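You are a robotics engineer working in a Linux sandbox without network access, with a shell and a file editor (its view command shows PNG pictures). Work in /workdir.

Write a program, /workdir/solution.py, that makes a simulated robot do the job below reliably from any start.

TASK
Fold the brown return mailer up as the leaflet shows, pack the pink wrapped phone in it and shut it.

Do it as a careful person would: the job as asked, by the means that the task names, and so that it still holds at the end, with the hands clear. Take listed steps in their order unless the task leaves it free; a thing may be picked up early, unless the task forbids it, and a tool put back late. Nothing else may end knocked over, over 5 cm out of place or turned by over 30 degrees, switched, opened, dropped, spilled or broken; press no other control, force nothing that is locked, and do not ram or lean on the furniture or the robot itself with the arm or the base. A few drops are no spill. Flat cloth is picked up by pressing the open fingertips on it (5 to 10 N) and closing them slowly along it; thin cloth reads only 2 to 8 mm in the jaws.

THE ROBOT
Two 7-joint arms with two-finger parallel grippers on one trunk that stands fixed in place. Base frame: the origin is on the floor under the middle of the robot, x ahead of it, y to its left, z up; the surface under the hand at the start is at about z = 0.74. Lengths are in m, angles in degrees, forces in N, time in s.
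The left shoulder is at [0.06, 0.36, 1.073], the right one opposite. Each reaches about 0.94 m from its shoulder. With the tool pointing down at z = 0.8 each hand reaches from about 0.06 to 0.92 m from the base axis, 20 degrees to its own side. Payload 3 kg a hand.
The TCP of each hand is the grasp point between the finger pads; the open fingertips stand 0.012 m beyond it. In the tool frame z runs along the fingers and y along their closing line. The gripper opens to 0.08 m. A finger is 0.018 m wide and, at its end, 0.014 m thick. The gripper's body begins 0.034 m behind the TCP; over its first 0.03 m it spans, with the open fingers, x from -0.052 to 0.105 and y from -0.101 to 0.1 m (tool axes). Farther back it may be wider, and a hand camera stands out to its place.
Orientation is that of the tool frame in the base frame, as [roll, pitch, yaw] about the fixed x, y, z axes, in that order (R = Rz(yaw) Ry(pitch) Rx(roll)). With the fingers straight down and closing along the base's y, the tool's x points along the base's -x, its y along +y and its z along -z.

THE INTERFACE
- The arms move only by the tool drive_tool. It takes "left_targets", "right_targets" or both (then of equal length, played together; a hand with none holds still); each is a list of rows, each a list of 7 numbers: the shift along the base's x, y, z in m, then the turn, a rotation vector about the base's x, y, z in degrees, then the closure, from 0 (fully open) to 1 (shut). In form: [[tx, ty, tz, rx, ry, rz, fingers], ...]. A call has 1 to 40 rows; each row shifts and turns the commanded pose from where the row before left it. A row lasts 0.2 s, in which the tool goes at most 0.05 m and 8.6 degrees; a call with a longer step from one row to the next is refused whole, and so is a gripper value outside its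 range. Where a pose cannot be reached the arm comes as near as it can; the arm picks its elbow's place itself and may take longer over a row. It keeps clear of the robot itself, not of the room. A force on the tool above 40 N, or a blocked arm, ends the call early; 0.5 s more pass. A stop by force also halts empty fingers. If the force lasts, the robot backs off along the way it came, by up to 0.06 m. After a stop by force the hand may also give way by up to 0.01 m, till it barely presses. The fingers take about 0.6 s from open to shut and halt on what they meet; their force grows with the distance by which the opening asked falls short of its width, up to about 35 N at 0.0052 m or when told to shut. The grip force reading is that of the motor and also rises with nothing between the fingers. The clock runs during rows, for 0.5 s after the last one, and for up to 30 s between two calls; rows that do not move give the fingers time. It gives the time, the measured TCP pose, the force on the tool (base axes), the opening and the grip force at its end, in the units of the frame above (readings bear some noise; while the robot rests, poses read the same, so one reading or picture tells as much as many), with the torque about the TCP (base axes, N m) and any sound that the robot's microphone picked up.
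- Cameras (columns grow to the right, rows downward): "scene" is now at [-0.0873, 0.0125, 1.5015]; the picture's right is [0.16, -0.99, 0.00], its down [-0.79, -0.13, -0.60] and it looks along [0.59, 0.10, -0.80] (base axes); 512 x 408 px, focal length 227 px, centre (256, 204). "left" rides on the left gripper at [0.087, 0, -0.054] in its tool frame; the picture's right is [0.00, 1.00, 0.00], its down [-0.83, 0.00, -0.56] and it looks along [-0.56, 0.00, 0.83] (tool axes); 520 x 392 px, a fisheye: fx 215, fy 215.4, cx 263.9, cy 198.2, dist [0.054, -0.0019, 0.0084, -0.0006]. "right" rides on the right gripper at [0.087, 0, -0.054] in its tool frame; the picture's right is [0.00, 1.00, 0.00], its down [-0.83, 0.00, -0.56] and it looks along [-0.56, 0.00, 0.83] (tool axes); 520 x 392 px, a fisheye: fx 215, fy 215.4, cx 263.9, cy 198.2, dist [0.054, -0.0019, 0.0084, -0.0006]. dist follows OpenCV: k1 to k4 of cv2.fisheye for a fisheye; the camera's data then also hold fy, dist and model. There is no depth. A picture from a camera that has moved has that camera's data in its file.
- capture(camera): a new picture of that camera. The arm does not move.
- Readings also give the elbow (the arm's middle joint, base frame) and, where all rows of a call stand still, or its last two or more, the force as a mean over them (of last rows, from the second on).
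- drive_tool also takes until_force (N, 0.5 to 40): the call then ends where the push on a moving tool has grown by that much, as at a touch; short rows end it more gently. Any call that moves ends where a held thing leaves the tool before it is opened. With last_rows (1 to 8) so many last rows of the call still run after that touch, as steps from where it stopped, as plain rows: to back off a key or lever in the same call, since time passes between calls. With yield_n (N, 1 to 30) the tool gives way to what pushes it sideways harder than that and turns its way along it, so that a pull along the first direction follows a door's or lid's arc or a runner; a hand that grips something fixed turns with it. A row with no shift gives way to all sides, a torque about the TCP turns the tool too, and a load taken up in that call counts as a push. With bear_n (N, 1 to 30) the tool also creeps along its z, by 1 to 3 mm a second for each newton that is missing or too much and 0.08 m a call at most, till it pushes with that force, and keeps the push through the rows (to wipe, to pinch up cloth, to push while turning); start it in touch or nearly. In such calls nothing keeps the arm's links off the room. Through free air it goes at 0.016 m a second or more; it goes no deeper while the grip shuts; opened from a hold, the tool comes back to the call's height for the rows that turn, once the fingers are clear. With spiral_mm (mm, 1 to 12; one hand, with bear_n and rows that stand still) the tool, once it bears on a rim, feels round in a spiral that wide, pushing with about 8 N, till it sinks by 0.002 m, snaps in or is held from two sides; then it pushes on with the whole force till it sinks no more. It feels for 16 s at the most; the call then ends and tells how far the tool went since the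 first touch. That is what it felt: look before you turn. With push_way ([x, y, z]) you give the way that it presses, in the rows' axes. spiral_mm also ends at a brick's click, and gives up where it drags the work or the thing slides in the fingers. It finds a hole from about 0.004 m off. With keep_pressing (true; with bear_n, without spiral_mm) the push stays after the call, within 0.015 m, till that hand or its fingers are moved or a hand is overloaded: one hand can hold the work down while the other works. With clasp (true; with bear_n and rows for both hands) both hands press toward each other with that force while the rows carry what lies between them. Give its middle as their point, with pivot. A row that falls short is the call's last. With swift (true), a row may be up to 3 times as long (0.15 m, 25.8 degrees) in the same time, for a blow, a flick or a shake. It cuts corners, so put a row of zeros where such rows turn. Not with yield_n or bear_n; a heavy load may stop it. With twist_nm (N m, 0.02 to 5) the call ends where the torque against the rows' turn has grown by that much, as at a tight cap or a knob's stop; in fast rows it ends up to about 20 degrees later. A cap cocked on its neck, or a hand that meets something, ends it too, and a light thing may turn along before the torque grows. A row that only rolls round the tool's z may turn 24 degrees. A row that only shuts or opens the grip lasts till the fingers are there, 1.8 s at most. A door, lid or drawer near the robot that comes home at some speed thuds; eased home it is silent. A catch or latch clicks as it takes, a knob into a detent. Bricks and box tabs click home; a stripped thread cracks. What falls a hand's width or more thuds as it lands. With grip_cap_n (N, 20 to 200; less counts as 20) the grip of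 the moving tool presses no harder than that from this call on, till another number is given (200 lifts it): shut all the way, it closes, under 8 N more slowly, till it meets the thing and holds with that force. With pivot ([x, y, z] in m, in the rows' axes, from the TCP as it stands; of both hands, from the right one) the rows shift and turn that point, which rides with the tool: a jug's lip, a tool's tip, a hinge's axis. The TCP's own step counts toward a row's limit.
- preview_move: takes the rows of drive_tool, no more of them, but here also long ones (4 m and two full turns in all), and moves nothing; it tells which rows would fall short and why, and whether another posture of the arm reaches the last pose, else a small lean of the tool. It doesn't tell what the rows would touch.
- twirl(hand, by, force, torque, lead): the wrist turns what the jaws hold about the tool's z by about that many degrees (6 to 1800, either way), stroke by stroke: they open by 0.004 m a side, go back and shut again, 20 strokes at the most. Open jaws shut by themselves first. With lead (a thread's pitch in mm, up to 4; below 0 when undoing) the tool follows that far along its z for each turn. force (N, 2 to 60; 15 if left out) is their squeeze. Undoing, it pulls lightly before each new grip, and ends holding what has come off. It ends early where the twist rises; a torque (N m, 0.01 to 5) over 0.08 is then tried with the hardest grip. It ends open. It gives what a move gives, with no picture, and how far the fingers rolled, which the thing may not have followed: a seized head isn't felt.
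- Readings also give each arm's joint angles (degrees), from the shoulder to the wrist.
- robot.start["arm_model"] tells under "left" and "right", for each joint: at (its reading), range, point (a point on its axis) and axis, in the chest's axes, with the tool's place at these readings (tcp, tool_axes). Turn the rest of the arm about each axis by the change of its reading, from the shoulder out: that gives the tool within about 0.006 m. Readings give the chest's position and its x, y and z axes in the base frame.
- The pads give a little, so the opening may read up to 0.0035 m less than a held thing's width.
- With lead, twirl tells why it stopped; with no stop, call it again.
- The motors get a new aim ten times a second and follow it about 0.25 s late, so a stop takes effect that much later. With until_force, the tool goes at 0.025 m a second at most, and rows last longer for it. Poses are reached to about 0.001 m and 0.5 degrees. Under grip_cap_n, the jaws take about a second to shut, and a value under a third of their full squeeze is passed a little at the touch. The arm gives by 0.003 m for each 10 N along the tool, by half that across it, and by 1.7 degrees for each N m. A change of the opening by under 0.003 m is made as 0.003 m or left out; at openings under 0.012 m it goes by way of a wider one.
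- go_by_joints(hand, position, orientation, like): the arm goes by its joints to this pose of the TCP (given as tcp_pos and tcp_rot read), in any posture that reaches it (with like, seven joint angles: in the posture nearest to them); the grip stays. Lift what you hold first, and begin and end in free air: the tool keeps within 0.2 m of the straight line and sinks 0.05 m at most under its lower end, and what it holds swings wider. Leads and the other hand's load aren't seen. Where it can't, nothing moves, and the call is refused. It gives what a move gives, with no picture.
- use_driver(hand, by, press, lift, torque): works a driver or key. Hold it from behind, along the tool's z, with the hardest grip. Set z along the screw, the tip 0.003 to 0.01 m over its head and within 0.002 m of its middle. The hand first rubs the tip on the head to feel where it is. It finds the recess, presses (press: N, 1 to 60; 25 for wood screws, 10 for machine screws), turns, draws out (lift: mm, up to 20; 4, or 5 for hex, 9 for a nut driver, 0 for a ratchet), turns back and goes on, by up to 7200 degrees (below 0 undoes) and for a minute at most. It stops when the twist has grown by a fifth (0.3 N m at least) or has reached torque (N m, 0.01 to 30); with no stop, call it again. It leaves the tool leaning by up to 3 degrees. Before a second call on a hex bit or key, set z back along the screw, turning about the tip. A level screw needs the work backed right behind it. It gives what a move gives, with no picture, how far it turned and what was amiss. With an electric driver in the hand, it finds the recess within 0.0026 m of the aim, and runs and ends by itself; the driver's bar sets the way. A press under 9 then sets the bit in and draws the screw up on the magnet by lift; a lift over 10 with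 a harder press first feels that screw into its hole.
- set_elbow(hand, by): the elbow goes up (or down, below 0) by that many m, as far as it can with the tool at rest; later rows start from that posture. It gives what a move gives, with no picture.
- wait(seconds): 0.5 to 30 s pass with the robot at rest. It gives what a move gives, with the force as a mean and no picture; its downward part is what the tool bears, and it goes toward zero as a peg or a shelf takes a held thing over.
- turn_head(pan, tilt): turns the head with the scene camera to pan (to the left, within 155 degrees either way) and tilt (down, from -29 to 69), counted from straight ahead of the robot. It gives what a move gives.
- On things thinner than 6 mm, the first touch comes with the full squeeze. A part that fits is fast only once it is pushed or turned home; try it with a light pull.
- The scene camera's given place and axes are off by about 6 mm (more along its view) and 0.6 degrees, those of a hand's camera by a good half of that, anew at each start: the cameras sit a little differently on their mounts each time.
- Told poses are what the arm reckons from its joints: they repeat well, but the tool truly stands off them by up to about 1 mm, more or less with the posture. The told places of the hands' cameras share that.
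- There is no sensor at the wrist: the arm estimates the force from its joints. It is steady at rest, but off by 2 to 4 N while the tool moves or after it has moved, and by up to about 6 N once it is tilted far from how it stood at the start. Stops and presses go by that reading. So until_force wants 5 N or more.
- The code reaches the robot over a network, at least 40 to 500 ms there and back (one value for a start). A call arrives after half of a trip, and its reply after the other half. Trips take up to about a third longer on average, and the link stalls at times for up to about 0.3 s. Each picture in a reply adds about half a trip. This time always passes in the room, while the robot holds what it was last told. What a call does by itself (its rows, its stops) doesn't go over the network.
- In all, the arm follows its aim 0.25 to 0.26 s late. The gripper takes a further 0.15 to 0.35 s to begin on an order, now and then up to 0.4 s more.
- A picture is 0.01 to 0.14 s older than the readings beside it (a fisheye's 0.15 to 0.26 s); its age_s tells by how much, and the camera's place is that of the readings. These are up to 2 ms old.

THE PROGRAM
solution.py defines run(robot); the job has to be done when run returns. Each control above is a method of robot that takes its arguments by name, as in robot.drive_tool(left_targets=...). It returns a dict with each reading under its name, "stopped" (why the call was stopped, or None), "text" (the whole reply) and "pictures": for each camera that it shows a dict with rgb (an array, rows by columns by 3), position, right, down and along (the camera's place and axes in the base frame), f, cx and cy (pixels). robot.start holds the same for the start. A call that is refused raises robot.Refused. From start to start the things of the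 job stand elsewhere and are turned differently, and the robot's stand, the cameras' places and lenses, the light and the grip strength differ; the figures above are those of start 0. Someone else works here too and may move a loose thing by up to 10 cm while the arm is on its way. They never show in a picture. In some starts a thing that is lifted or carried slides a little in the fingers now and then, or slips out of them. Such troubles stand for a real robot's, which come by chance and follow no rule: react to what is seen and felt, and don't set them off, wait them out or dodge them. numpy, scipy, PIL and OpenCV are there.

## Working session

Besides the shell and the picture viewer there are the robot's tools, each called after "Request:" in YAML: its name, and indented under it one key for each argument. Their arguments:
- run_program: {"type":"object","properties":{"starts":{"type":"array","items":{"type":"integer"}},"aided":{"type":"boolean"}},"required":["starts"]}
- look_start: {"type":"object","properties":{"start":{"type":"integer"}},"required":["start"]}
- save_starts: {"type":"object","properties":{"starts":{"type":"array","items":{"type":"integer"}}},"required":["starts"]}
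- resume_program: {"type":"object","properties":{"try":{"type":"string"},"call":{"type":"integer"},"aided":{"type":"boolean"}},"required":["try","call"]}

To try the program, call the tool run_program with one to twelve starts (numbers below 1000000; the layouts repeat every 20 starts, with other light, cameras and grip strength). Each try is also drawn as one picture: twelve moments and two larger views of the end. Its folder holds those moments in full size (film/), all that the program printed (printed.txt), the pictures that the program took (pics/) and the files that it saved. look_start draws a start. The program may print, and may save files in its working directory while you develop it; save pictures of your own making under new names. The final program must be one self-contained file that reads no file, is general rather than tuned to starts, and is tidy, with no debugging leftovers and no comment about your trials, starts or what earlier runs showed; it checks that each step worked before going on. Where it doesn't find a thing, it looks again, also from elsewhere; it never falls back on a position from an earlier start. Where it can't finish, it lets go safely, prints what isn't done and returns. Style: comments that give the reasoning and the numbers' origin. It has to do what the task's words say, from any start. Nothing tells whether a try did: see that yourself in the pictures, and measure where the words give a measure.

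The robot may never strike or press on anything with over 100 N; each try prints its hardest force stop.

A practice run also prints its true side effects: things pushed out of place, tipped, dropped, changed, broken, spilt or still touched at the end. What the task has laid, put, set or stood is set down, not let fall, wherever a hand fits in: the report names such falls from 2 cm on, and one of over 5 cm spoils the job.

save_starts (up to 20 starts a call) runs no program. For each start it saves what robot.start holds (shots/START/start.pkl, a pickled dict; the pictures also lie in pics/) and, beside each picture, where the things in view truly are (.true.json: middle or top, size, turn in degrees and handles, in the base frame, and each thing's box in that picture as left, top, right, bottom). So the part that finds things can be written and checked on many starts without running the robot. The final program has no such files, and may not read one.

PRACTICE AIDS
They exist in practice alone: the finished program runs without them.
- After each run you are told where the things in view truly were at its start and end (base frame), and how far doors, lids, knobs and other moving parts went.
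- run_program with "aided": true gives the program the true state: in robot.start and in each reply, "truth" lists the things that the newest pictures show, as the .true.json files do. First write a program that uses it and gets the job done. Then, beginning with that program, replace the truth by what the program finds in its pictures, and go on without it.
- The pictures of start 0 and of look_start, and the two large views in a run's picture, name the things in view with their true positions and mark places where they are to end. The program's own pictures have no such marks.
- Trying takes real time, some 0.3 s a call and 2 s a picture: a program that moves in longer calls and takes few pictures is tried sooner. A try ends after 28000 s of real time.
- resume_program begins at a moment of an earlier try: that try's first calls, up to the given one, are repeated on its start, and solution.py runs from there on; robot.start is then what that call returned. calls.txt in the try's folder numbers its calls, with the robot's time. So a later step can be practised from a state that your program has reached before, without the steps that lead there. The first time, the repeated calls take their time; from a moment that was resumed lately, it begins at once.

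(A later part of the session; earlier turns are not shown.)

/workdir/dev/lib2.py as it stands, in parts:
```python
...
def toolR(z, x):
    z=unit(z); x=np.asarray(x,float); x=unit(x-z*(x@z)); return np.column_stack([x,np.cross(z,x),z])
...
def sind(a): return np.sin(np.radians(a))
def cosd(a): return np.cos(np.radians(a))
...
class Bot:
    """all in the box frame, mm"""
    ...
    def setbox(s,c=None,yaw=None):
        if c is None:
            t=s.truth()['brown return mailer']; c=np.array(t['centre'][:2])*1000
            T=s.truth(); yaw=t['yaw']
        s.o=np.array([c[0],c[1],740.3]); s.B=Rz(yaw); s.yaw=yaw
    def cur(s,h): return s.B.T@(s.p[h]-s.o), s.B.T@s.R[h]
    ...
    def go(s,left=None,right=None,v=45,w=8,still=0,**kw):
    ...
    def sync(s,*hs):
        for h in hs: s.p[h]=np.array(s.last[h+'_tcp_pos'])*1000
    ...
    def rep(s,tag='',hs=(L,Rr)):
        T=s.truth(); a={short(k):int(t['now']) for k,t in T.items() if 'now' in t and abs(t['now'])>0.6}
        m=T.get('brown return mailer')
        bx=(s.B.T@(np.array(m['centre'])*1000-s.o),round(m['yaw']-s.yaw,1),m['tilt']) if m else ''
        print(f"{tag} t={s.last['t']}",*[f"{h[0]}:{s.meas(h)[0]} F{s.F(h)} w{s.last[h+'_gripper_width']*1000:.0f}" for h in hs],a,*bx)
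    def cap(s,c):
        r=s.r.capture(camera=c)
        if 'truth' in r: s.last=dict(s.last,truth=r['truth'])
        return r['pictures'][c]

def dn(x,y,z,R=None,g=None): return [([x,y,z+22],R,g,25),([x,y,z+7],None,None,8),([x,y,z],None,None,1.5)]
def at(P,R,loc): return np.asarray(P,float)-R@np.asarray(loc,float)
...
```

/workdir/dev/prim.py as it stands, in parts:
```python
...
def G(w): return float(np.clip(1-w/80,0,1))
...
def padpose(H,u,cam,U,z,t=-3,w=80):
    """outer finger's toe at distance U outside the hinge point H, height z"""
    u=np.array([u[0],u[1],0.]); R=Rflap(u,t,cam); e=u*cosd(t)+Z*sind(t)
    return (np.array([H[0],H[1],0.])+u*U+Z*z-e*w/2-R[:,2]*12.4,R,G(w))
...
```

Request:
run_program:
  starts: [16,13]
  aided: true

```text
start 16: the program ran to its end; ended at 14 s after 11 calls; force stops 0; side effects: none; picture: runs/027_start16/film.png
truly, at the start (base frame, m): brown return mailer middle [0.476, 0.27, 0.741], turned 1.0 degrees; pink wrapped phone middle [0.369, 0.044, 0.751], turned 97.0 degrees; brown return mailer inside top [0.476, 0.274, 0.743], turned 1.0 degrees; brown return mailer tuck flap middle [0.471, 0.486, 0.741], turned to -0.0 degrees (shut 90.0, open 0.0); brown return mailer lid middle [0.473, 0.417, 0.741], turned to -0.0 degrees (shut 90.0, open 0.0); brown return mailer left lid wing middle [0.375, 0.416, 0.741], turned to 0.0 degrees (shut 90.0, open 0.0); brown return mailer back wall middle [0.475, 0.344, 0.741], turned to -0.0 degrees (shut 90.0, open 0.0); brown return mailer right lid wing middle [0.57, 0.421, 0.741], turned to 0.0 degrees (shut 90.0, open 0.0); brown return mailer left back ear middle [0.363, 0.34, 0.741], turned to 0.0 degrees (shut 90.0, open 0.0); brown return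 mailer right back ear middle [0.586, 0.346, 0.741], turned to 0.0 degrees (shut 90.0, open 0.0); brown return mailer left outer wall middle [0.36, 0.267, 0.741], turned to -0.0 degrees (shut 90.0, open 0.0); brown return mailer left wall top middle [0.335, 0.267, 0.741], turned to 0.0 degrees (shut 90.0, open 0.0); brown return mailer front wall middle [0.478, 0.197, 0.741], turned to 0.0 degrees (shut 90.0, open 0.0); brown return mailer right front ear middle [0.59, 0.2, 0.741], turned to -0.0 degrees (shut 90.0, open 0.0); brown return mailer left inner wall middle [0.31, 0.266, 0.741], turned to 0.0 degrees (shut 90.0, open 0.0); brown return mailer right outer wall middle [0.592, 0.273, 0.741], turned to -0.0 degrees (shut 90.0, open 0.0)
truly, at the end (base frame, m): brown return mailer middle [0.478, 0.283, 0.741], turned 2.0 degrees; pink wrapped phone middle [0.369, 0.044, 0.751], turned 97.0 degrees; brown return mailer inside top [0.478, 0.287, 0.743], turned 2.0 degrees; brown return mailer front wall middle [0.481, 0.21, 0.742], turned to 1.7 degrees (shut 90.0, open 0.0); brown return mailer tuck flap middle [0.471, 0.498, 0.747], turned to 12.3 degrees (shut 90.0, open 0.0); brown return mailer lid middle [0.473, 0.43, 0.742], turned to 0.6 degrees (shut 90.0, open 0.0); brown return mailer right lid wing middle [0.571, 0.435, 0.742], turned to -0.0 degrees (shut 90.0, open 0.0); brown return mailer right front ear middle [0.593, 0.215, 0.742], turned to -0.0 degrees (shut 90.0, open 0.0); brown return mailer back wall middle [0.476, 0.357, 0.742], turned to 0.1 degrees (shut 90.0, open 0.0); brown return mailer right outer wall middle [0.594, 0.288, 0.742], turned to 0.3 degrees (shut 90.0, open 0.0); brown return mailer left lid wing middle [0.375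, 0.428, 0.742], turned to -0.0 degrees (shut 90.0, open 0.0); brown return mailer left front ear middle [0.369, 0.206, 0.742], turned to -0.0 degrees (shut 90.0, open 0.0); brown return mailer right wall top middle [0.62, 0.288, 0.742], turned to -0.0 degrees (shut 90.0, open 0.0); brown return mailer right back ear middle [0.587, 0.36, 0.742], turned to 0.1 degrees (shut 90.0, open 0.0); brown return mailer left outer wall middle [0.362, 0.279, 0.742], turned to 0.3 degrees (shut 90.0, open 0.0); brown return mailer right inner wall middle [0.645, 0.289, 0.742], turned to -0.0 degrees (shut 90.0, open 0.0)
truly, parts that move: brown return mailer tuck flap turns from 90 (shut) to 0 (open) degrees: -0 at the start, -0 to 12.3 on the way, 12.3 at the end; brown return mailer lid turns from 90 (shut) to 0 (open) degrees: -0 at the start, -0 to 7.7 on the way, 0.6 at the end; brown return mailer left lid wing turns from 90 (shut) to 0 (open) degrees: 0 at the start, 0 to 0 on the way, -0 at the end; brown return mailer back wall turns from 90 (shut) to 0 (open) degrees: -0 at the start, -0 to 6.2 on the way, 0.1 at the end; brown return mailer right lid wing turns from 90 (shut) to 0 (open) degrees: 0 at the start, 0 to 0 on the way, -0 at the end; brown return mailer left back ear turns from 90 (shut) to 0 (open) degrees: 0 at the start, 0 to 0 on the way, 0 at the end; brown return mailer right back ear turns from 90 (shut) to 0 (open) degrees: 0 at the start, 0 to 0.1 on the way, 0.1 at the end; brown return mailer left outer wall turns from 90 (shut) to 0 (open) degrees: -0 at the start, -0 to 0.3 on the way, 0.3 at the end
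down t=5.7 l:[ 24.9 200.9  15.3] F[ 0.4 -0.2 -0.7] w80 r:[ 25.  -61.   14.8] F[ 0.4 -0.2  0.6] w80 {} [0.  0.  0.7] 0.0 0
squeezed t=7.8 l:[ 25.2 195.5  15.9] F[ 0.7 10.5 -1.4] w80 r:[ 25.7 -56.3  14.4] F[ -0.9 -12.8   2.4] w80 {} [ 1.  -0.   1.7] 0.0 0
30 t=9.4 l:[ 25.7 194.5  34.2] F[-0.2 16.8 -0.9] w80 r:[ 27.2 -54.8  31.5] F[  0.1 -18.   -1.7] w80 {'fwall': 1, 'tuck': 1, 'lid': 7, 'bwall': 6} [2.  1.  6.7] 1.0 6
60 t=11.9 l:[ 24.9 175.7  48.1] F[ 0.3 -0.4 -1.1] w80 r:[ 24.9 -32.7  49.9] F[ 0.3 -0.5 -0.6] w80 {'fwall': 1, 'tuck': 12} [ 2.2 13.   0.7] 1.0 0
free t=13.3 l:[ 25.3 206.2  47.7] F[ 0.2  0.2 -2. ] w80 r:[ 24.4 -62.9  50. ] F[ 0.7 -0.  -0.2] w80 {'fwall': 1, 'tuck': 12} [ 2.2 13.   0.7] 1.0 0
{'fwall': 2, 'tuck': 12}
{'fwall': 2, 'tuck': 12}

start 13: the program ran to its end; ended at 12 s after 11 calls; force stops 0; side effects: none; picture: runs/027_start13/film.png
truly, at the start (base frame, m): brown return mailer middle [0.504, 0.242, 0.741], turned -57.0 degrees; pink wrapped phone middle [0.4, -0.144, 0.751], turned 35.0 degrees; brown return mailer inside top [0.507, 0.244, 0.743], turned -57.0 degrees; brown return mailer right front ear middle [0.504, 0.109, 0.741], turned to -0.0 degrees (shut 90.0, open 0.0); brown return mailer right inner wall middle [0.595, 0.102, 0.741], turned to 0.0 degrees (shut 90.0, open 0.0); brown return mailer right wall top middle [0.581, 0.123, 0.741], turned to 0.0 degrees (shut 90.0, open 0.0); brown return mailer right outer wall middle [0.567, 0.145, 0.741], turned to -0.0 degrees (shut 90.0, open 0.0); brown return mailer left inner wall middle [0.413, 0.382, 0.741], turned to 0.0 degrees (shut 90.0, open 0.0); brown return mailer left wall top middle [0.427, 0.361, 0.741], turned to 0.0 degrees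 (shut 90.0, open 0.0); red front shell middle [0.564, -0.318, 0.751], turned -90.0 degrees; brown return mailer left back ear middle [0.504, 0.376, 0.741], turned to 0.0 degrees (shut 90.0, open 0.0); brown return mailer left outer wall middle [0.441, 0.34, 0.741], turned to -0.0 degrees (shut 90.0, open 0.0); white keypad middle [0.424, -0.318, 0.756], turned -90.0 degrees; brown return mailer left front ear middle [0.382, 0.297, 0.741], turned to -0.0 degrees (shut 90.0, open 0.0); brown return mailer left lid wing middle [0.575, 0.405, 0.741], turned to 0.0 degrees (shut 90.0, open 0.0); brown return mailer right back ear middle [0.626, 0.188, 0.741], turned to 0.0 degrees (shut 90.0, open 0.0)
truly, at the end (base frame, m): brown return mailer middle [0.507, 0.237, 0.742], turned -56.0 degrees; pink wrapped phone middle [0.4, -0.144, 0.751], turned 35.0 degrees; brown return mailer inside top [0.511, 0.239, 0.743], turned -56.0 degrees; brown return mailer left inner wall middle [0.415, 0.376, 0.743], turned to 1.3 degrees (shut 90.0, open 0.0); brown return mailer right wall top middle [0.586, 0.119, 0.742], turned to 1.1 degrees (shut 90.0, open 0.0); brown return mailer right inner wall middle [0.6, 0.098, 0.742], turned to 1.2 degrees (shut 90.0, open 0.0); brown return mailer left wall top middle [0.429, 0.355, 0.742], turned to 1.2 degrees (shut 90.0, open 0.0); brown return mailer right outer wall middle [0.572, 0.14, 0.742], turned to -0.0 degrees (shut 90.0, open 0.0); brown return mailer left outer wall middle [0.443, 0.333, 0.742], turned to 0.1 degrees (shut 90.0, open 0.0); brown return mailer right front ear middle [0.509, 0.103, 0.742], turned to 0.0 degrees (shut 90.0, open 0.0); brown return mailer right back ear middle [0.63, 0.184, 0.742], turned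 to 0.0 degrees (shut 90.0, open 0.0); brown return mailer left back ear middle [0.506, 0.37, 0.742], turned to 0.0 degrees (shut 90.0, open 0.0); brown return mailer left front ear middle [0.385, 0.289, 0.742], turned to 0.0 degrees (shut 90.0, open 0.0); brown return mailer right lid wing middle [0.685, 0.237, 0.742], turned to 0.0 degrees (shut 90.0, open 0.0); brown return mailer left lid wing middle [0.576, 0.4, 0.742], turned to 0.0 degrees (shut 90.0, open 0.0); brown return mailer front wall middle [0.446, 0.196, 0.742], turned to 0.0 degrees (shut 90.0, open 0.0)
truly, parts that move: brown return mailer right front ear turns from 90 (shut) to 0 (open) degrees: -0 at the start, -0 to -0 on the way, 0 at the end; brown return mailer right inner wall turns from 90 (shut) to 0 (open) degrees: 0 at the start, 0 to 1.2 on the way, 1.2 at the end; brown return mailer right wall top turns from 90 (shut) to 0 (open) degrees: 0 at the start, 0 to 1.1 on the way, 1.1 at the end; brown return mailer right outer wall turns from 90 (shut) to 0 (open) degrees: -0 at the start, -0 to -0 on the way, -0 at the end; brown return mailer left inner wall turns from 90 (shut) to 0 (open) degrees: 0 at the start, 0 to 1.3 on the way, 1.3 at the end; brown return mailer left wall top turns from 90 (shut) to 0 (open) degrees: 0 at the start, 0 to 1.2 on the way, 1.2 at the end; brown return mailer left back ear turns from 90 (shut) to 0 (open) degrees: 0 at the start, 0 to 0 on the way, 0 at the end; brown return mailer left outer wall turns from 90 (shut) to 0 (open) degrees: -0 at the start, -0 to 0.1 on the way, 0.1 at the end
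down t=4.7 l:[-152.3   -0.6   15.4] F[2.3 0.9 2.1] w80 r:[153.3  -0.4  15.8] F[-0.6 -0.7 -1.2] w80 {} [0.  0.  0.7] 0.0 0
squeezed t=6.7 l:[-147.7   -1.1   14.7] F[-13.8   0.2   2.8] w80 r:[153.2   0.8  15.5] F[14.2 -1.1 -0.4] w80 {} [ 3.1 -0.8  1.7] 0.0 0
30 t=8.4 l:[-138.2   -0.3   35.2] F[1.8 1.  0. ] w80 r:[138.7  -0.3  35.7] F[ 0.3  0.4 -1.1] w80 {'Ltop': 1, 'Rtop': 1, 'Linn': 1, 'Rinn': 1} [ 5.8 -0.2  1.7] 1.0 0
60 t=10.0 l:[-125.1   -0.6   52. ] F[0.8 1.1 0.1] w80 r:[125.4  -0.1  52.1] F[-1.2 -0.2 -1.5] w80 {'Ltop': 1, 'Rtop': 1, 'Linn': 1, 'Rinn': 1} [ 5.8 -0.2  1.7] 1.0 0
free t=11.5 l:[-155.4   -0.6   52. ] F[ 1.2 -0.1 -0.2] w80 r:[155.7   0.3  52.2] F[-0.1  0.3 -0.8] w80 {'Linn': 1, 'Rtop': 1, 'Rinn': 1, 'Ltop': 1} [ 5.8 -0.2  1.7] 1.0 0
{}
{}
```

```bash
cd /workdir; cat >> dev/prim.py <<'E'
def strutB(H,u,cam,Lf,pre,top,depth=2.5,dth=6,gap=5,dwell=2):
    """outer pad lifts the edge while the inner finger's heel rides on the parent panel"""
    def P(U,z): return padpose(H,u,cam,U,z,np.degrees(np.arcsin((z-3+depth)/94)))
    z0=-depth+0.6
    W=[P(Lf+gap,z0)]+[P(Lf+gap-(gap+pre)*k/3,z0) for k in (1,2,3)]+[P(Lf-pre,z0)]*dwell
    for a in np.arange(dth,top+.1,dth):
        r=Lf-pre*np.interp(a,[0,20,60],[1,1.1,0.4]); W.append(P(r*cosd(a),z0+(Lf-pre*np.interp(a,[0,20,60],[0,0,.4]))*sind(a)))
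    return W
def holdpose(P,d,tilt=15,w=56,depth=9):
    """two fingertips pressed on the card at P; the hand leans toward d (camera side)"""
    d=np.array([d[0],d[1],0.]); R=toolR(-Z*cosd(tilt)-d*sind(tilt),d)
    return (at([P[0],P[1],3-depth],R,[9,0,12.4]),R,G(w))
up=lambda w,h=90:(w[0]+[0,0,h],w[1],w[2])
def off(w,v): return (w[0]+np.asarray(v,float),w[1],w[2])
E
cat > dev/e19.py <<'E'
def run(robot):
    b=Bot(robot); b.setbox()
    for mover,holder,A,Hd,pre in ((Rr,L,([25,-51.4],[0,-1],[-1,0,0],44),([25,150],[0,1]),12),(L,Rr,([0,196.3],[0,1],[-1,0,0],39),([0,10],[0,-1]),12)):
        W=strutB(*A,pre,60); Hp=holdpose(*Hd,depth=11)
        b.go(**{mover:[up(W[0])],holder:[up(Hp)]}); b.cap('left'); b.setbox(); b.sync(L,Rr)
        b.go(**{mover:dn(*W[0][0]),holder:dn(*(Hp[0]+[0,0,8]))+[(Hp[0],None,None,3)]}); b.cap(mover); b.rep('down')
        b.go(**{mover:W[1:11]}); b.rep('30')
        b.go(**{mover:W[11:]}); b.rep('60')
        b.go(**{mover:[(b.cur(mover)[0]+np.array([*A[1],0.3])*25,)]},v=8); b.rep('free',[mover])
        b.go(left=[(b.cur(L)[0]+[0,0,80],)],right=[(b.cur(Rr)[0]+[0,0,80],)])
E
cat dev/lib2.py dev/prim.py dev/e19.py > solution.py; python3 dev/dry.py 16 | grep '##'
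```

```text
   ## hands -1 body bbox row 4
   ## hands 6 body bbox row 0
```

Request:
run_program:
  starts: [16]
  aided: true

```text
start 16: the program ran to its end; ended at 28 s after 16 calls; force stops 0; side effects: none; picture: runs/028_start16/film.png
truly, at the start (base frame, m): brown return mailer middle [0.476, 0.27, 0.741], turned 1.0 degrees; pink wrapped phone middle [0.369, 0.044, 0.751], turned 97.0 degrees; brown return mailer inside top [0.476, 0.274, 0.743], turned 1.0 degrees; brown return mailer tuck flap middle [0.471, 0.486, 0.741], turned to -0.0 degrees (shut 90.0, open 0.0); brown return mailer lid middle [0.473, 0.417, 0.741], turned to -0.0 degrees (shut 90.0, open 0.0); brown return mailer left lid wing middle [0.375, 0.416, 0.741], turned to 0.0 degrees (shut 90.0, open 0.0); brown return mailer back wall middle [0.475, 0.344, 0.741], turned to -0.0 degrees (shut 90.0, open 0.0); brown return mailer right lid wing middle [0.57, 0.421, 0.741], turned to 0.0 degrees (shut 90.0, open 0.0); brown return mailer left back ear middle [0.363, 0.34, 0.741], turned to 0.0 degrees (shut 90.0, open 0.0); brown return mailer right back ear middle [0.586, 0.346, 0.741], turned to 0.0 degrees (shut 90.0, open 0.0); brown return mailer left outer wall middle [0.36, 0.267, 0.741], turned to -0.0 degrees (shut 90.0, open 0.0); brown return mailer left wall top middle [0.335, 0.267, 0.741], turned to 0.0 degrees (shut 90.0, open 0.0); brown return mailer front wall middle [0.478, 0.197, 0.741], turned to 0.0 degrees (shut 90.0, open 0.0); brown return mailer right front ear middle [0.59, 0.2, 0.741], turned to -0.0 degrees (shut 90.0, open 0.0); brown return mailer left inner wall middle [0.31, 0.266, 0.741], turned to 0.0 degrees (shut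 90.0, open 0.0); brown return mailer right outer wall middle [0.592, 0.273, 0.741], turned to -0.0 degrees (shut 90.0, open 0.0)
truly, at the end (base frame, m): brown return mailer middle [0.48, 0.272, 0.742], turned 3.0 degrees; pink wrapped phone middle [0.369, 0.044, 0.751], turned 97.0 degrees; brown return mailer inside top [0.48, 0.276, 0.743], turned 3.0 degrees; brown return mailer back wall middle [0.477, 0.346, 0.741], turned to 0.0 degrees (shut 90.0, open 0.0); brown return mailer tuck flap middle [0.47, 0.487, 0.742], turned to 2.7 degrees (shut 90.0, open 0.0); brown return mailer front wall middle [0.484, 0.198, 0.742], turned to 0.0 degrees (shut 90.0, open 0.0); brown return mailer lid middle [0.473, 0.418, 0.741], turned to -0.0 degrees (shut 90.0, open 0.0); brown return mailer left outer wall middle [0.364, 0.267, 0.742], turned to 0.2 degrees (shut 90.0, open 0.0); brown return mailer right outer wall middle [0.596, 0.278, 0.742], turned to 0.1 degrees (shut 90.0, open 0.0); brown return mailer left back ear middle [0.365, 0.339, 0.742], turned to 0.1 degrees (shut 90.0, open 0.0); brown return mailer right back ear middle [0.589, 0.35, 0.742], turned to 0.1 degrees (shut 90.0, open 0.0); brown return mailer right lid wing middle [0.571, 0.425, 0.742], turned to 0.1 degrees (shut 90.0, open 0.0); brown return mailer left lid wing middle [0.376, 0.415, 0.742], turned to 0.1 degrees (shut 90.0, open 0.0); brown return mailer left wall top middle [0.339, 0.265, 0.742], turned to -0.0 degrees (shut 90.0, open 0.0); brown return mailer left front ear middle [0.372, 0.194, 0.742], turned to 0.1 degrees (shut 90.0, open 0.0); brown return mailer right wall top middle [0.622, 0.279, 0.742], turned to -0.0 degrees (shut 90.0, open 0.0)
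truly, parts that move: brown return mailer tuck flap turns from 90 (shut) to 0 (open) degrees: -0 at the start, -0 to 17.4 on the way, 2.7 at the end; brown return mailer lid turns from 90 (shut) to 0 (open) degrees: -0 at the start, -0 to 3.5 on the way, -0 at the end; brown return mailer left lid wing turns from 90 (shut) to 0 (open) degrees: 0 at the start, 0 to 0.1 on the way, 0.1 at the end; brown return mailer back wall turns from 90 (shut) to 0 (open) degrees: -0 at the start, -0 to 0.2 on the way, 0 at the end; brown return mailer right lid wing turns from 90 (shut) to 0 (open) degrees: 0 at the start, 0 to 0.1 on the way, 0.1 at the end; brown return mailer left back ear turns from 90 (shut) to 0 (open) degrees: 0 at the start, 0 to 0.1 on the way, 0.1 at the end; brown return mailer right back ear turns from 90 (shut) to 0 (open) degrees: 0 at the start, 0 to 0.1 on the way, 0.1 at the end; brown return mailer left outer wall turns from 90 (shut) to 0 (open) degrees: -0 at the start, -0 to 0.2 on the way, 0.2 at the end
down t=6.5 l:[ 26.  144.3  17.1] F[-7.4 -3.2 27.9] w56 r:[ 25.3 -60.1  13.6] F[-0.5 -0.5  3. ] w80 {} [0.  0.  1.7] 0.0 0
30 t=9.4 l:[ 28.  149.3  17.3] F[-0.3  6.6 25.9] w56 r:[ 28.6 -47.6  19.6] F[ -1.3 -18.8   5.7] w80 {'fwall': 13} [3.1 5.9 1.7] 1.0 0
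60 t=11.1 l:[ 28.  149.3  17.3] F[ 0.1  6.2 25.6] w56 r:[ 28.6 -47.5  19.6] F[ -0.8 -19.    5.9] w80 {'fwall': 13} [3.1 5.9 1.7] 1.0 0
free t=12.6 r:[ 25.1 -64.9  26.3] F[-0.6 -0.4  0.6] w80 {} [3.1 5.9 1.7] 1.0 0
down t=20.2 l:[ -0.3 200.5  14.2] F[ 1.7 -0.1  3.1] w80 r:[ 1.5 17.2 22.5] F[-6.7 -7.8 26.6] w54 {} [ 1.  -0.   0.7] 0.0 0
30 t=23.5 l:[ -1.7 186.3  25.9] F[-2.2 21.2  6.3] w80 r:[ 5.4 14.7 22.4] F[ -2.4 -12.1  25.4] w55 {'tuck': 17, 'lid': 3} [ 4.9 -4.2  0.7] 1.0 0
   ## hands -1 body bbox row 4
60 t=25.6 l:[ -1.  173.7  29.8] F[1.  8.2 1.2] w80 r:[ 5.5 14.8 22.3] F[ -2.5 -13.2  23.7] w55 {'tuck': 2} [ 4.9 -3.2  0.7] 1.0 0
   ## hands 5 body bbox row 0
free t=27.1 l:[ -1.  196.5  36.3] F[ 1.2  0.3 -0.1] w80 {'tuck': 2} [ 4.9 -3.2  0.7] 1.0 0
```

```bash
cd /workdir; ls; ls dev runs tmp; cat dev/lib2.py; cat dev/prim.py
```

```text
dev
pics
runs
shots
solution.py
start0
tmp
dev:
cam.py
dry.py
e1.py
e10.py
e11.py
e12.py
e13.py
e14.py
e15.py
e16.py
e17.py
e18.py
e19.py
e2.py
e3.py
e4.py
e5.py
e6.py
e7.py
e8.py
e9.py
geo3.py
lib0.py
lib1.py
lib2.py
prim.py

runs:
002_start6
003_start19
004_start19
005_start8
006_start8
007_start8
008_start5
009_start5
010_start5
011_start5
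012_start5
013_start5
014_start5
015_start5
016_start5
017_start5
018_start5
019_start5
020_start5
021_start5
022_start5
023_start5
024_start5
025_start5
026_start5
027_start13
027_start16
028_start16

tmp:
a.png
b.png
geo.py
m.py
mont.png
mont.py
p.sh
import numpy as np, cv2, json, pickle
from scipy.spatial.transform import Rotation as Rot, Slerp
np.set_printoptions(precision=1,suppress=True,linewidth=200)
def rpy2R(r): return Rot.from_euler('xyz', r, degrees=True).as_matrix()
def unit(v):
    v=np.asarray(v,float); return v/np.linalg.norm(v)
def toolR(z, x):
    z=unit(z); x=np.asarray(x,float); x=unit(x-z*(x@z)); return np.column_stack([x,np.cross(z,x),z])
def Rz(a): return Rot.from_euler('z',a,degrees=True).as_matrix()
def Ry(a): return Rot.from_euler('y',a,degrees=True).as_matrix()
def Rx(a): return Rot.from_euler('x',a,degrees=True).as_matrix()
def sind(a): return np.sin(np.radians(a))
def cosd(a): return np.cos(np.radians(a))
L,Rr='left','right'
SHORT={'left ':'L','right ':'R','front ':'f','back ':'b','outer wall':'out','inner wall':'inn','wall top':'top','lid wing':'wing','tuck flap':'tuck'}
def short(n):
    n=n.replace('brown return mailer ','')
    for k,v in SHORT.items(): n=n.replace(k,v)
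    return n
# ---- clearance model (mm) ----
def hand_boxes(w):
    h=w/2
    B=[('body',(-32,32,-102,102,-100,-44)),('body',(-22,22,-102,102,-44,-34)),('bbox',(-52,-26,-17,17,-83,-42)),
       ('cam',(30,105,-18,18,-80,-44)),('l7',(-46,46,-46,46,-160,-100)),('l6',(-55,55,-55,55,-270,-160))]
    for s in (1,-1):
        y=sorted((s*h,s*(h+14))); B.append(('tip',(-9,9,y[0],y[1],-6,12.4)))
        y=sorted((s*(h+4),s*(h+26))); B.append(('fing',(-10.5,10.5,y[0],y[1],-34,-6)))
    return B
def box_pts(b,st=7):
    ax=[np.linspace(b[2*i],b[2*i+1],max(2,int((b[2*i+1]-b[2*i])/st)+2)) for i in range(3)]
    G=np.stack(np.meshgrid(*ax,indexing='ij'),-1); m=np.zeros(G.shape[:3],bool)
    m[[0,-1]]=True; m[:,[0,-1]]=True; m[:,:,[0,-1]]=True
    return G[m]
_HC={}
def hand_pts(w):
    k=round(w)
    if k not in _HC:
        P=[];N=[]
        for n,b in hand_boxes(k):
            p=box_pts(b,4 if n in('tip','fing') else 9)
            if n in('l7','l6'):
                r=np.hypot(p[:,0],p[:,1]); p[:,:2]*=np.minimum(1,b[1]/np.maximum(r,1e-6))[:,None]
            P.append(p); N+=[n]*len(p)
        _HC[k]=(np.vstack(P),np.array(N))
    return _HC[k]
def hand_sdf(Q,w):
    best=np.full(len(Q),1e9); nm=np.zeros(len(Q),int); B=hand_boxes(w)
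    for i,(n,b) in enumerate(B):
        lo=np.array(b[::2],float); hi=np.array(b[1::2],float)
        d=np.maximum(lo-Q,Q-hi)
        if n in('l7','l6'): d=np.column_stack([np.hypot(Q[:,0],Q[:,1])-b[1],d[:,2]])
        s=np.linalg.norm(np.maximum(d,0),axis=1)+np.minimum(d.max(1),0)
        nm[s<best]=i; best=np.minimum(best,s)
    return best,[B[i][0] for i in nm]
def hand_gap(a,b):
    P,N=hand_pts(a[2]); Q=(a[0]+P@a[1].T-b[0])@b[1]
    d,nm=hand_sdf(Q,b[2]); i=d.argmin(); return d[i],N[i],nm[i]
def table_gap(a):
    P,N=hand_pts(a[2]); z=a[0][2]+P@a[1][2]; m=~np.isin(N,('tip',)); i=np.where(m)[0][z[m].argmin()]; return z[i],N[i]
def card_panels(A):
    """name -> (origin, R, polygon in the panel's plane); panel v axis runs away from the hinge, z is its inner normal"""
    g=lambda k:A.get(k,0.0)
    out={'base':(np.array([0,0,1.5]),np.eye(3),[(-93.3,-51.5),(93.3,-51.5),(93.3,51.5),(-93.3,51.5)])}
    def add(n,par,p,yaw,poly):
        o,R,_=out[par]; out[n]=(o+R@[p[0],p[1],0],R@Rz(yaw)@Rx(g(n)),poly)
    rect=lambda h,d:[(-h,0),(h,0),(h,d),(-h,d)]
    add('fwall','base',(0,-51.5),180,rect(90,44)); add('bwall','base',(0,51.5),0,rect(90,45))
    add('lid','bwall',(0,45),0,rect(82,100)); add('tuck','lid',(0,100),0,rect(76,39))
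    for s,n in ((-1,'L'),(1,'R')):
        add(n+'out','base',(s*93.3,0),-90*s,rect(51,45.1)); add(n+'top',n+'out',(0,45.1),0,rect(50,6.8)); add(n+'inn',n+'top',(0,6.8),0,rect(48,41.3))
        ear=[(1.6,0),(42.6,0),(42.6,22),(28,46),(1.6,46)]
        add(n+'bear','bwall',(s*90,0),-90*s,[(-s*u,v) for u,v in ear])
        add(n+'fear','fwall',(-s*90,0),90*s,[(s*u,v) for u,v in ear])
        add(n+'wing','lid',(s*82,0),-90*s,[(-s*u,v) for u,v in [(4,0),(94,0),(94,34),(45,34),(20,22)]])
    return out
_PC={}
def card_pts(A):
    res={}
    for n,(o,R,poly) in card_panels(A).items():
        if n not in _PC:
            pl=np.array(poly,np.float32); lo,hi=pl.min(0),pl.max(0)
            G=np.stack(np.meshgrid(np.arange(lo[0],hi[0],5.),np.arange(lo[1],hi[1],5.)),-1).reshape(-1,2)
            G=G[[cv2.pointPolygonTest(pl,(float(x),float(y)),False)>=0 for x,y in G]]
            E=np.vstack([np.linspace(pl[i],pl[(i+1)%len(pl)],int(np.linalg.norm(pl[i]-pl[(i+1)%len(pl)])/3)+2) for i in range(len(pl))])
            _PC[n]=np.column_stack([np.vstack([G,E]),np.zeros(len(G)+len(E))])
        res[n]=o+_PC[n]@R.T
    return res
def card_gaps(a,A,lim=6):
    out={}
    for n,P in card_pts(A).items():
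        d,nm=hand_sdf((P-a[0])@a[1],a[2]); i=d.argmin()
        if d[i]-1.5<lim: out[n]=(round(d[i]-1.5,1),nm[i])
    return out
class Bot:
    """all in the box frame, mm"""
    def __init__(s, robot):
        s.r=robot; s.last=robot.start
        s.p={h:np.array(s.last[h+'_tcp_pos'])*1000 for h in (L,Rr)}
        s.R={h:rpy2R(s.last[h+'_tcp_rot']) for h in (L,Rr)}
        s.g={h:float(np.clip(1-s.last[h+'_gripper_width']/0.08,0,1)) for h in (L,Rr)}
        s.o=np.array([0,0,740.3]); s.B=np.eye(3); s.ang={}
    def truth(s): return {t['name']:t for t in s.last.get('truth',[])}
    def setbox(s,c=None,yaw=None):
        if c is None:
            t=s.truth()['brown return mailer']; c=np.array(t['centre'][:2])*1000
            T=s.truth(); yaw=t['yaw']
        s.o=np.array([c[0],c[1],740.3]); s.B=Rz(yaw); s.yaw=yaw
    def cur(s,h): return s.B.T@(s.p[h]-s.o), s.B.T@s.R[h]
    def meas(s,h): return s.B.T@(np.array(s.last[h+'_tcp_pos'])*1000-s.o), s.B.T@rpy2R(s.last[h+'_tcp_rot'])
    def F(s,h): return s.B.T@np.array(s.last[h+'_ft_force'])
    def rowsto(s,h,wps,v,w):
        rows=[]; p0,R0,g0=s.p[h],s.R[h],s.g[h]
        for wp in wps:
            p=s.o+s.B@np.asarray(wp[0],float) if wp[0] is not None else p0
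            R=s.B@wp[1] if len(wp)>1 and wp[1] is not None else R0
            g=wp[2] if len(wp)>2 and wp[2] is not None else g0
            d=p-p0; rv=Rot.from_matrix(R@R0.T).as_rotvec(degrees=True)
            vv=wp[3] if len(wp)>3 else v
            n=max(1,int(np.ceil(max(np.linalg.norm(d)/vv,np.linalg.norm(rv)/w)-1e-6)))
            rows+=[[*map(float,d/n/1000),*map(float,rv/n),float(g)] for _ in range(n)]
            p0,R0,g0=p,R,g
        return rows,(p0,R0,g0)
    def go(s,left=None,right=None,v=45,w=8,still=0,**kw):
        rows={}; st={h:[s.p[h].copy(),s.R[h].copy(),s.g[h]] for h in (L,Rr)}
        for h,wps in ((L,left),(Rr,right)):
            if wps is not None:
                rows[h],(s.p[h],s.R[h],s.g[h])=s.rowsto(h,wps,v,w)
        n=max(map(len,rows.values()))+still
        for h in rows: rows[h]+=[[0,0,0,0,0,0,s.g[h]]]*(n-len(rows[h]))
        s.check(st,rows,n)
        for i in range(0,n,40):
            s.last=s.r.drive_tool(**{h+'_targets':rows[h][i:i+40] for h in rows},**kw)
            extra=[l for l in s.last['text'].split('\n') if l and not l.startswith(('t:','left_','right_','chest','head','left joints','right joints','stops so far'))]
            if extra: print('   !!',extra)
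            if s.last['stopped'] or any('out of reach' in e for e in extra):
                print('STOPPED',s.last['stopped'])
                for h in rows: s.p[h]=np.array(s.last[h+'_tcp_pos'])*1000; s.R[h]=rpy2R(s.last[h+'_tcp_rot'])
                if not kw.get('until_force'): raise SystemExit
                break
        return s.last
    def check(s,st,rows,n):
        worst=(99,); tab=(99,)
        for i in range(n):
            for h in rows:
                r=rows[h][i]; st[h]=[st[h][0]+np.array(r[:3])*1000,Rot.from_rotvec(r[3:6],degrees=True).as_matrix()@st[h][1],r[6]]
            if i%2 and i!=n-1: continue
            H={h:(st[h][0]-s.o,st[h][1],80*(1-st[h][2])) for h in st}
            if np.linalg.norm(H[L][0]-H[Rr][0])<300: worst=min(worst,(*hand_gap(H[L],H[Rr]),i))
            for h in rows: tab=min(tab,(*table_gap(H[h]),h,i))
        if worst[0]<8: print('   ## hands %.0f %s %s row %d'%worst)
        if tab[0]<-3: print('   ## table %.0f %s %s row %d'%tab)
    def sync(s,*hs):
        for h in hs: s.p[h]=np.array(s.last[h+'_tcp_pos'])*1000
    def mv(s,h,wps,**kw): return s.go(**{h:wps},**kw)
    def rep(s,tag='',hs=(L,Rr)):
        T=s.truth(); a={short(k):int(t['now']) for k,t in T.items() if 'now' in t and abs(t['now'])>0.6}
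        m=T.get('brown return mailer')
        bx=(s.B.T@(np.array(m['centre'])*1000-s.o),round(m['yaw']-s.yaw,1),m['tilt']) if m else ''
        print(f"{tag} t={s.last['t']}",*[f"{h[0]}:{s.meas(h)[0]} F{s.F(h)} w{s.last[h+'_gripper_width']*1000:.0f}" for h in hs],a,*bx)
    def cap(s,c):
        r=s.r.capture(camera=c)
        if 'truth' in r: s.last=dict(s.last,truth=r['truth'])
        return r['pictures'][c]

def dn(x,y,z,R=None,g=None): return [([x,y,z+22],R,g,25),([x,y,z+7],None,None,8),([x,y,z],None,None,1.5)]
def at(P,R,loc): return np.asarray(P,float)-R@np.asarray(loc,float)
def angs(b): return {short(k):t['now'] for k,t in b.truth().items() if 'now' in t}
Z=np.array([0,0,1.])
def Rflap(u,t,cam):
    """closing line along u (outward), tilted by t so that the outer finger is higher; camera toward cam"""
    u=np.asarray(u,float); return toolR(-Z*cosd(t)+u*sind(t),cam)
def G(w): return float(np.clip(1-w/80,0,1))
def onehand(H,u,cam,Lf,top=65,depth=3.5,gap=4,dth=6,push=0.6,slide=0.6):
    """H: point on the hinge line (z=0). returns approach pose and rows"""
    H=np.array([H[0],H[1],0.]); u=np.array([u[0],u[1],0.])
    def pose(A,B):
        d=A-B; t=np.degrees(np.arctan2(d[1],d[0])); w=np.hypot(*d)-14
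        e=d/np.hypot(*d); m=A-e*w/2
        R=Rflap(u,t,cam); return (H+u*m[0]+Z*m[1]-R[:,2]*12.4,R,G(w))
    A0=Lf+gap; B0=A0-93.9; zB=3-depth; zA=zB-1.6
    W=[pose(np.array([A0,zA]),np.array([B0,zB]))]
    n=3
    for i in range(1,n+1): W.append(pose(np.array([A0-(gap+1.5)*i/n,zA]),np.array([B0+(gap+1.5)*i/n,zB])))
    B1=B0+gap+1.5
    for i,a in enumerate(np.arange(dth,top+0.1,dth)):
        k=min(i+1,6)
        W.append(pose(np.array([Lf*cosd(a)-1.5-push*k,zA+Lf*sind(a)+min(a,20)/20*(depth-1)]),np.array([B1+slide*k,zB])))
    # the jaws lag the arm by about a row
    W=[(p,R,W[min(i+1,len(W)-1)][2] if i else g) for i,(p,R,g) in enumerate(W)]
    return W
def pose_now(b):
    m=b.truth()['brown return mailer']; return b.B.T@(np.array(m['centre'])*1000-b.o),m['yaw']-b.yaw
def padpose(H,u,cam,U,z,t=-3,w=80):
    """outer finger's toe at distance U outside the hinge point H, height z"""
    u=np.array([u[0],u[1],0.]); R=Rflap(u,t,cam); e=u*cosd(t)+Z*sind(t)
    return (np.array([H[0],H[1],0.])+u*U+Z*z-e*w/2-R[:,2]*12.4,R,G(w))
def strut(H,u,cam,Lf,pre,top,z0=0.4,dth=6,gap=5,dwell=2):
    W=[padpose(H,u,cam,Lf+gap,z0)]
    W+=[padpose(H,u,cam,Lf+gap-(gap+pre)*k/3,z0) for k in (1,2,3)]+[padpose(H,u,cam,Lf-pre,z0)]*dwell
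    for a in np.arange(dth,top+.1,dth):
        r=Lf-pre*np.interp(a,[0,20,60],[1,1,0.3]); W.append(padpose(H,u,cam,r*cosd(a),z0+r*sind(a)))
    return W
def brief(b): return {k:round(v) for k,v in angs(b).items() if abs(v)>1.5}
def strutB(H,u,cam,Lf,pre,top,depth=2.5,dth=6,gap=5,dwell=2):
    """outer pad lifts the edge while the inner finger's heel rides on the parent panel"""
    def P(U,z): return padpose(H,u,cam,U,z,np.degrees(np.arcsin((z-3+depth)/94)))
    z0=-depth+0.6
    W=[P(Lf+gap,z0)]+[P(Lf+gap-(gap+pre)*k/3,z0) for k in (1,2,3)]+[P(Lf-pre,z0)]*dwell
    for a in np.arange(dth,top+.1,dth):
        r=Lf-pre*np.interp(a,[0,20,60],[1,1.1,0.4]); W.append(P(r*cosd(a),z0+(Lf-pre*np.interp(a,[0,20,60],[0,0,.4]))*sind(a)))
    return W
def holdpose(P,d,tilt=15,w=56,depth=9):
    """two fingertips pressed on the card at P; the hand leans toward d (camera side)"""
    d=np.array([d[0],d[1],0.]); R=toolR(-Z*cosd(tilt)-d*sind(tilt),d)
    return (at([P[0],P[1],3-depth],R,[9,0,12.4]),R,G(w))
up=lambda w,h=90:(w[0]+[0,0,h],w[1],w[2])
def off(w,v): return (w[0]+np.asarray(v,float),w[1],w[2])
```

```bash
cd /workdir; cat dev/e19.py; cat runs/028_start16/printed.txt | cut -c1-400 | tail -60; cat runs/028_start16/calls.txt | cut -c1-200
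```

```text
def run(robot):
    b=Bot(robot); b.setbox()
    for mover,holder,A,Hd,pre in ((Rr,L,([25,-51.4],[0,-1],[-1,0,0],44),([25,150],[0,1]),12),(L,Rr,([0,196.3],[0,1],[-1,0,0],39),([0,10],[0,-1]),12)):
        W=strutB(*A,pre,60); Hp=holdpose(*Hd,depth=11)
        b.go(**{mover:[up(W[0])],holder:[up(Hp)]}); b.cap('left'); b.setbox(); b.sync(L,Rr)
        b.go(**{mover:dn(*W[0][0]),holder:dn(*(Hp[0]+[0,0,8]))+[(Hp[0],None,None,3)]}); b.cap(mover); b.rep('down')
        b.go(**{mover:W[1:11]}); b.rep('30')
        b.go(**{mover:W[11:]}); b.rep('60')
        b.go(**{mover:[(b.cur(mover)[0]+np.array([*A[1],0.3])*25,)]},v=8); b.rep('free',[mover])
        b.go(left=[(b.cur(L)[0]+[0,0,80],)],right=[(b.cur(Rr)[0]+[0,0,80],)])
down t=6.5 l:[ 26.  144.3  17.1] F[-7.4 -3.2 27.9] w56 r:[ 25.3 -60.1  13.6] F[-0.5 -0.5  3. ] w80 {} [0.  0.  1.7] 0.0 0
30 t=9.4 l:[ 28.  149.3  17.3] F[-0.3  6.6 25.9] w56 r:[ 28.6 -47.6  19.6] F[ -1.3 -18.8   5.7] w80 {'fwall': 13} [3.1 5.9 1.7] 1.0 0
60 t=11.1 l:[ 28.  149.3  17.3] F[ 0.1  6.2 25.6] w56 r:[ 28.6 -47.5  19.6] F[ -0.8 -19.    5.9] w80 {'fwall': 13} [3.1 5.9 1.7] 1.0 0
free t=12.6 r:[ 25.1 -64.9  26.3] F[-0.6 -0.4  0.6] w80 {} [3.1 5.9 1.7] 1.0 0
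down t=20.2 l:[ -0.3 200.5  14.2] F[ 1.7 -0.1  3.1] w80 r:[ 1.5 17.2 22.5] F[-6.7 -7.8 26.6] w54 {} [ 1.  -0.   0.7] 0.0 0
30 t=23.5 l:[ -1.7 186.3  25.9] F[-2.2 21.2  6.3] w80 r:[ 5.4 14.7 22.4] F[ -2.4 -12.1  25.4] w55 {'tuck': 17, 'lid': 3} [ 4.9 -4.2  0.7] 1.0 0
   ## hands -1 body bbox row 4
60 t=25.6 l:[ -1.  173.7  29.8] F[1.  8.2 1.2] w80 r:[ 5.5 14.8 22.3] F[ -2.5 -13.2  23.7] w55 {'tuck': 2} [ 4.9 -3.2  0.7] 1.0 0
   ## hands 5 body bbox row 0
free t=27.1 l:[ -1.  196.5  36.3] F[ 1.2  0.3 -0.1] w80 {'tuck': 2} [ 4.9 -3.2  0.7] 1.0 0
1 3.0 s drive_tool
2 3.2 s capture
3 6.5 s drive_tool
4 6.7 s capture
5 9.4 s drive_tool
6 11.1 s drive_tool
7 12.6 s drive_tool
8 13.6 s drive_tool
9 16.7 s drive_tool
10 17.0 s capture
11 20.2 s drive_tool
12 20.3 s capture
13 23.5 s drive_tool
14 25.6 s drive_tool
15 27.1 s drive_tool
16 28.3 s drive_tool
```

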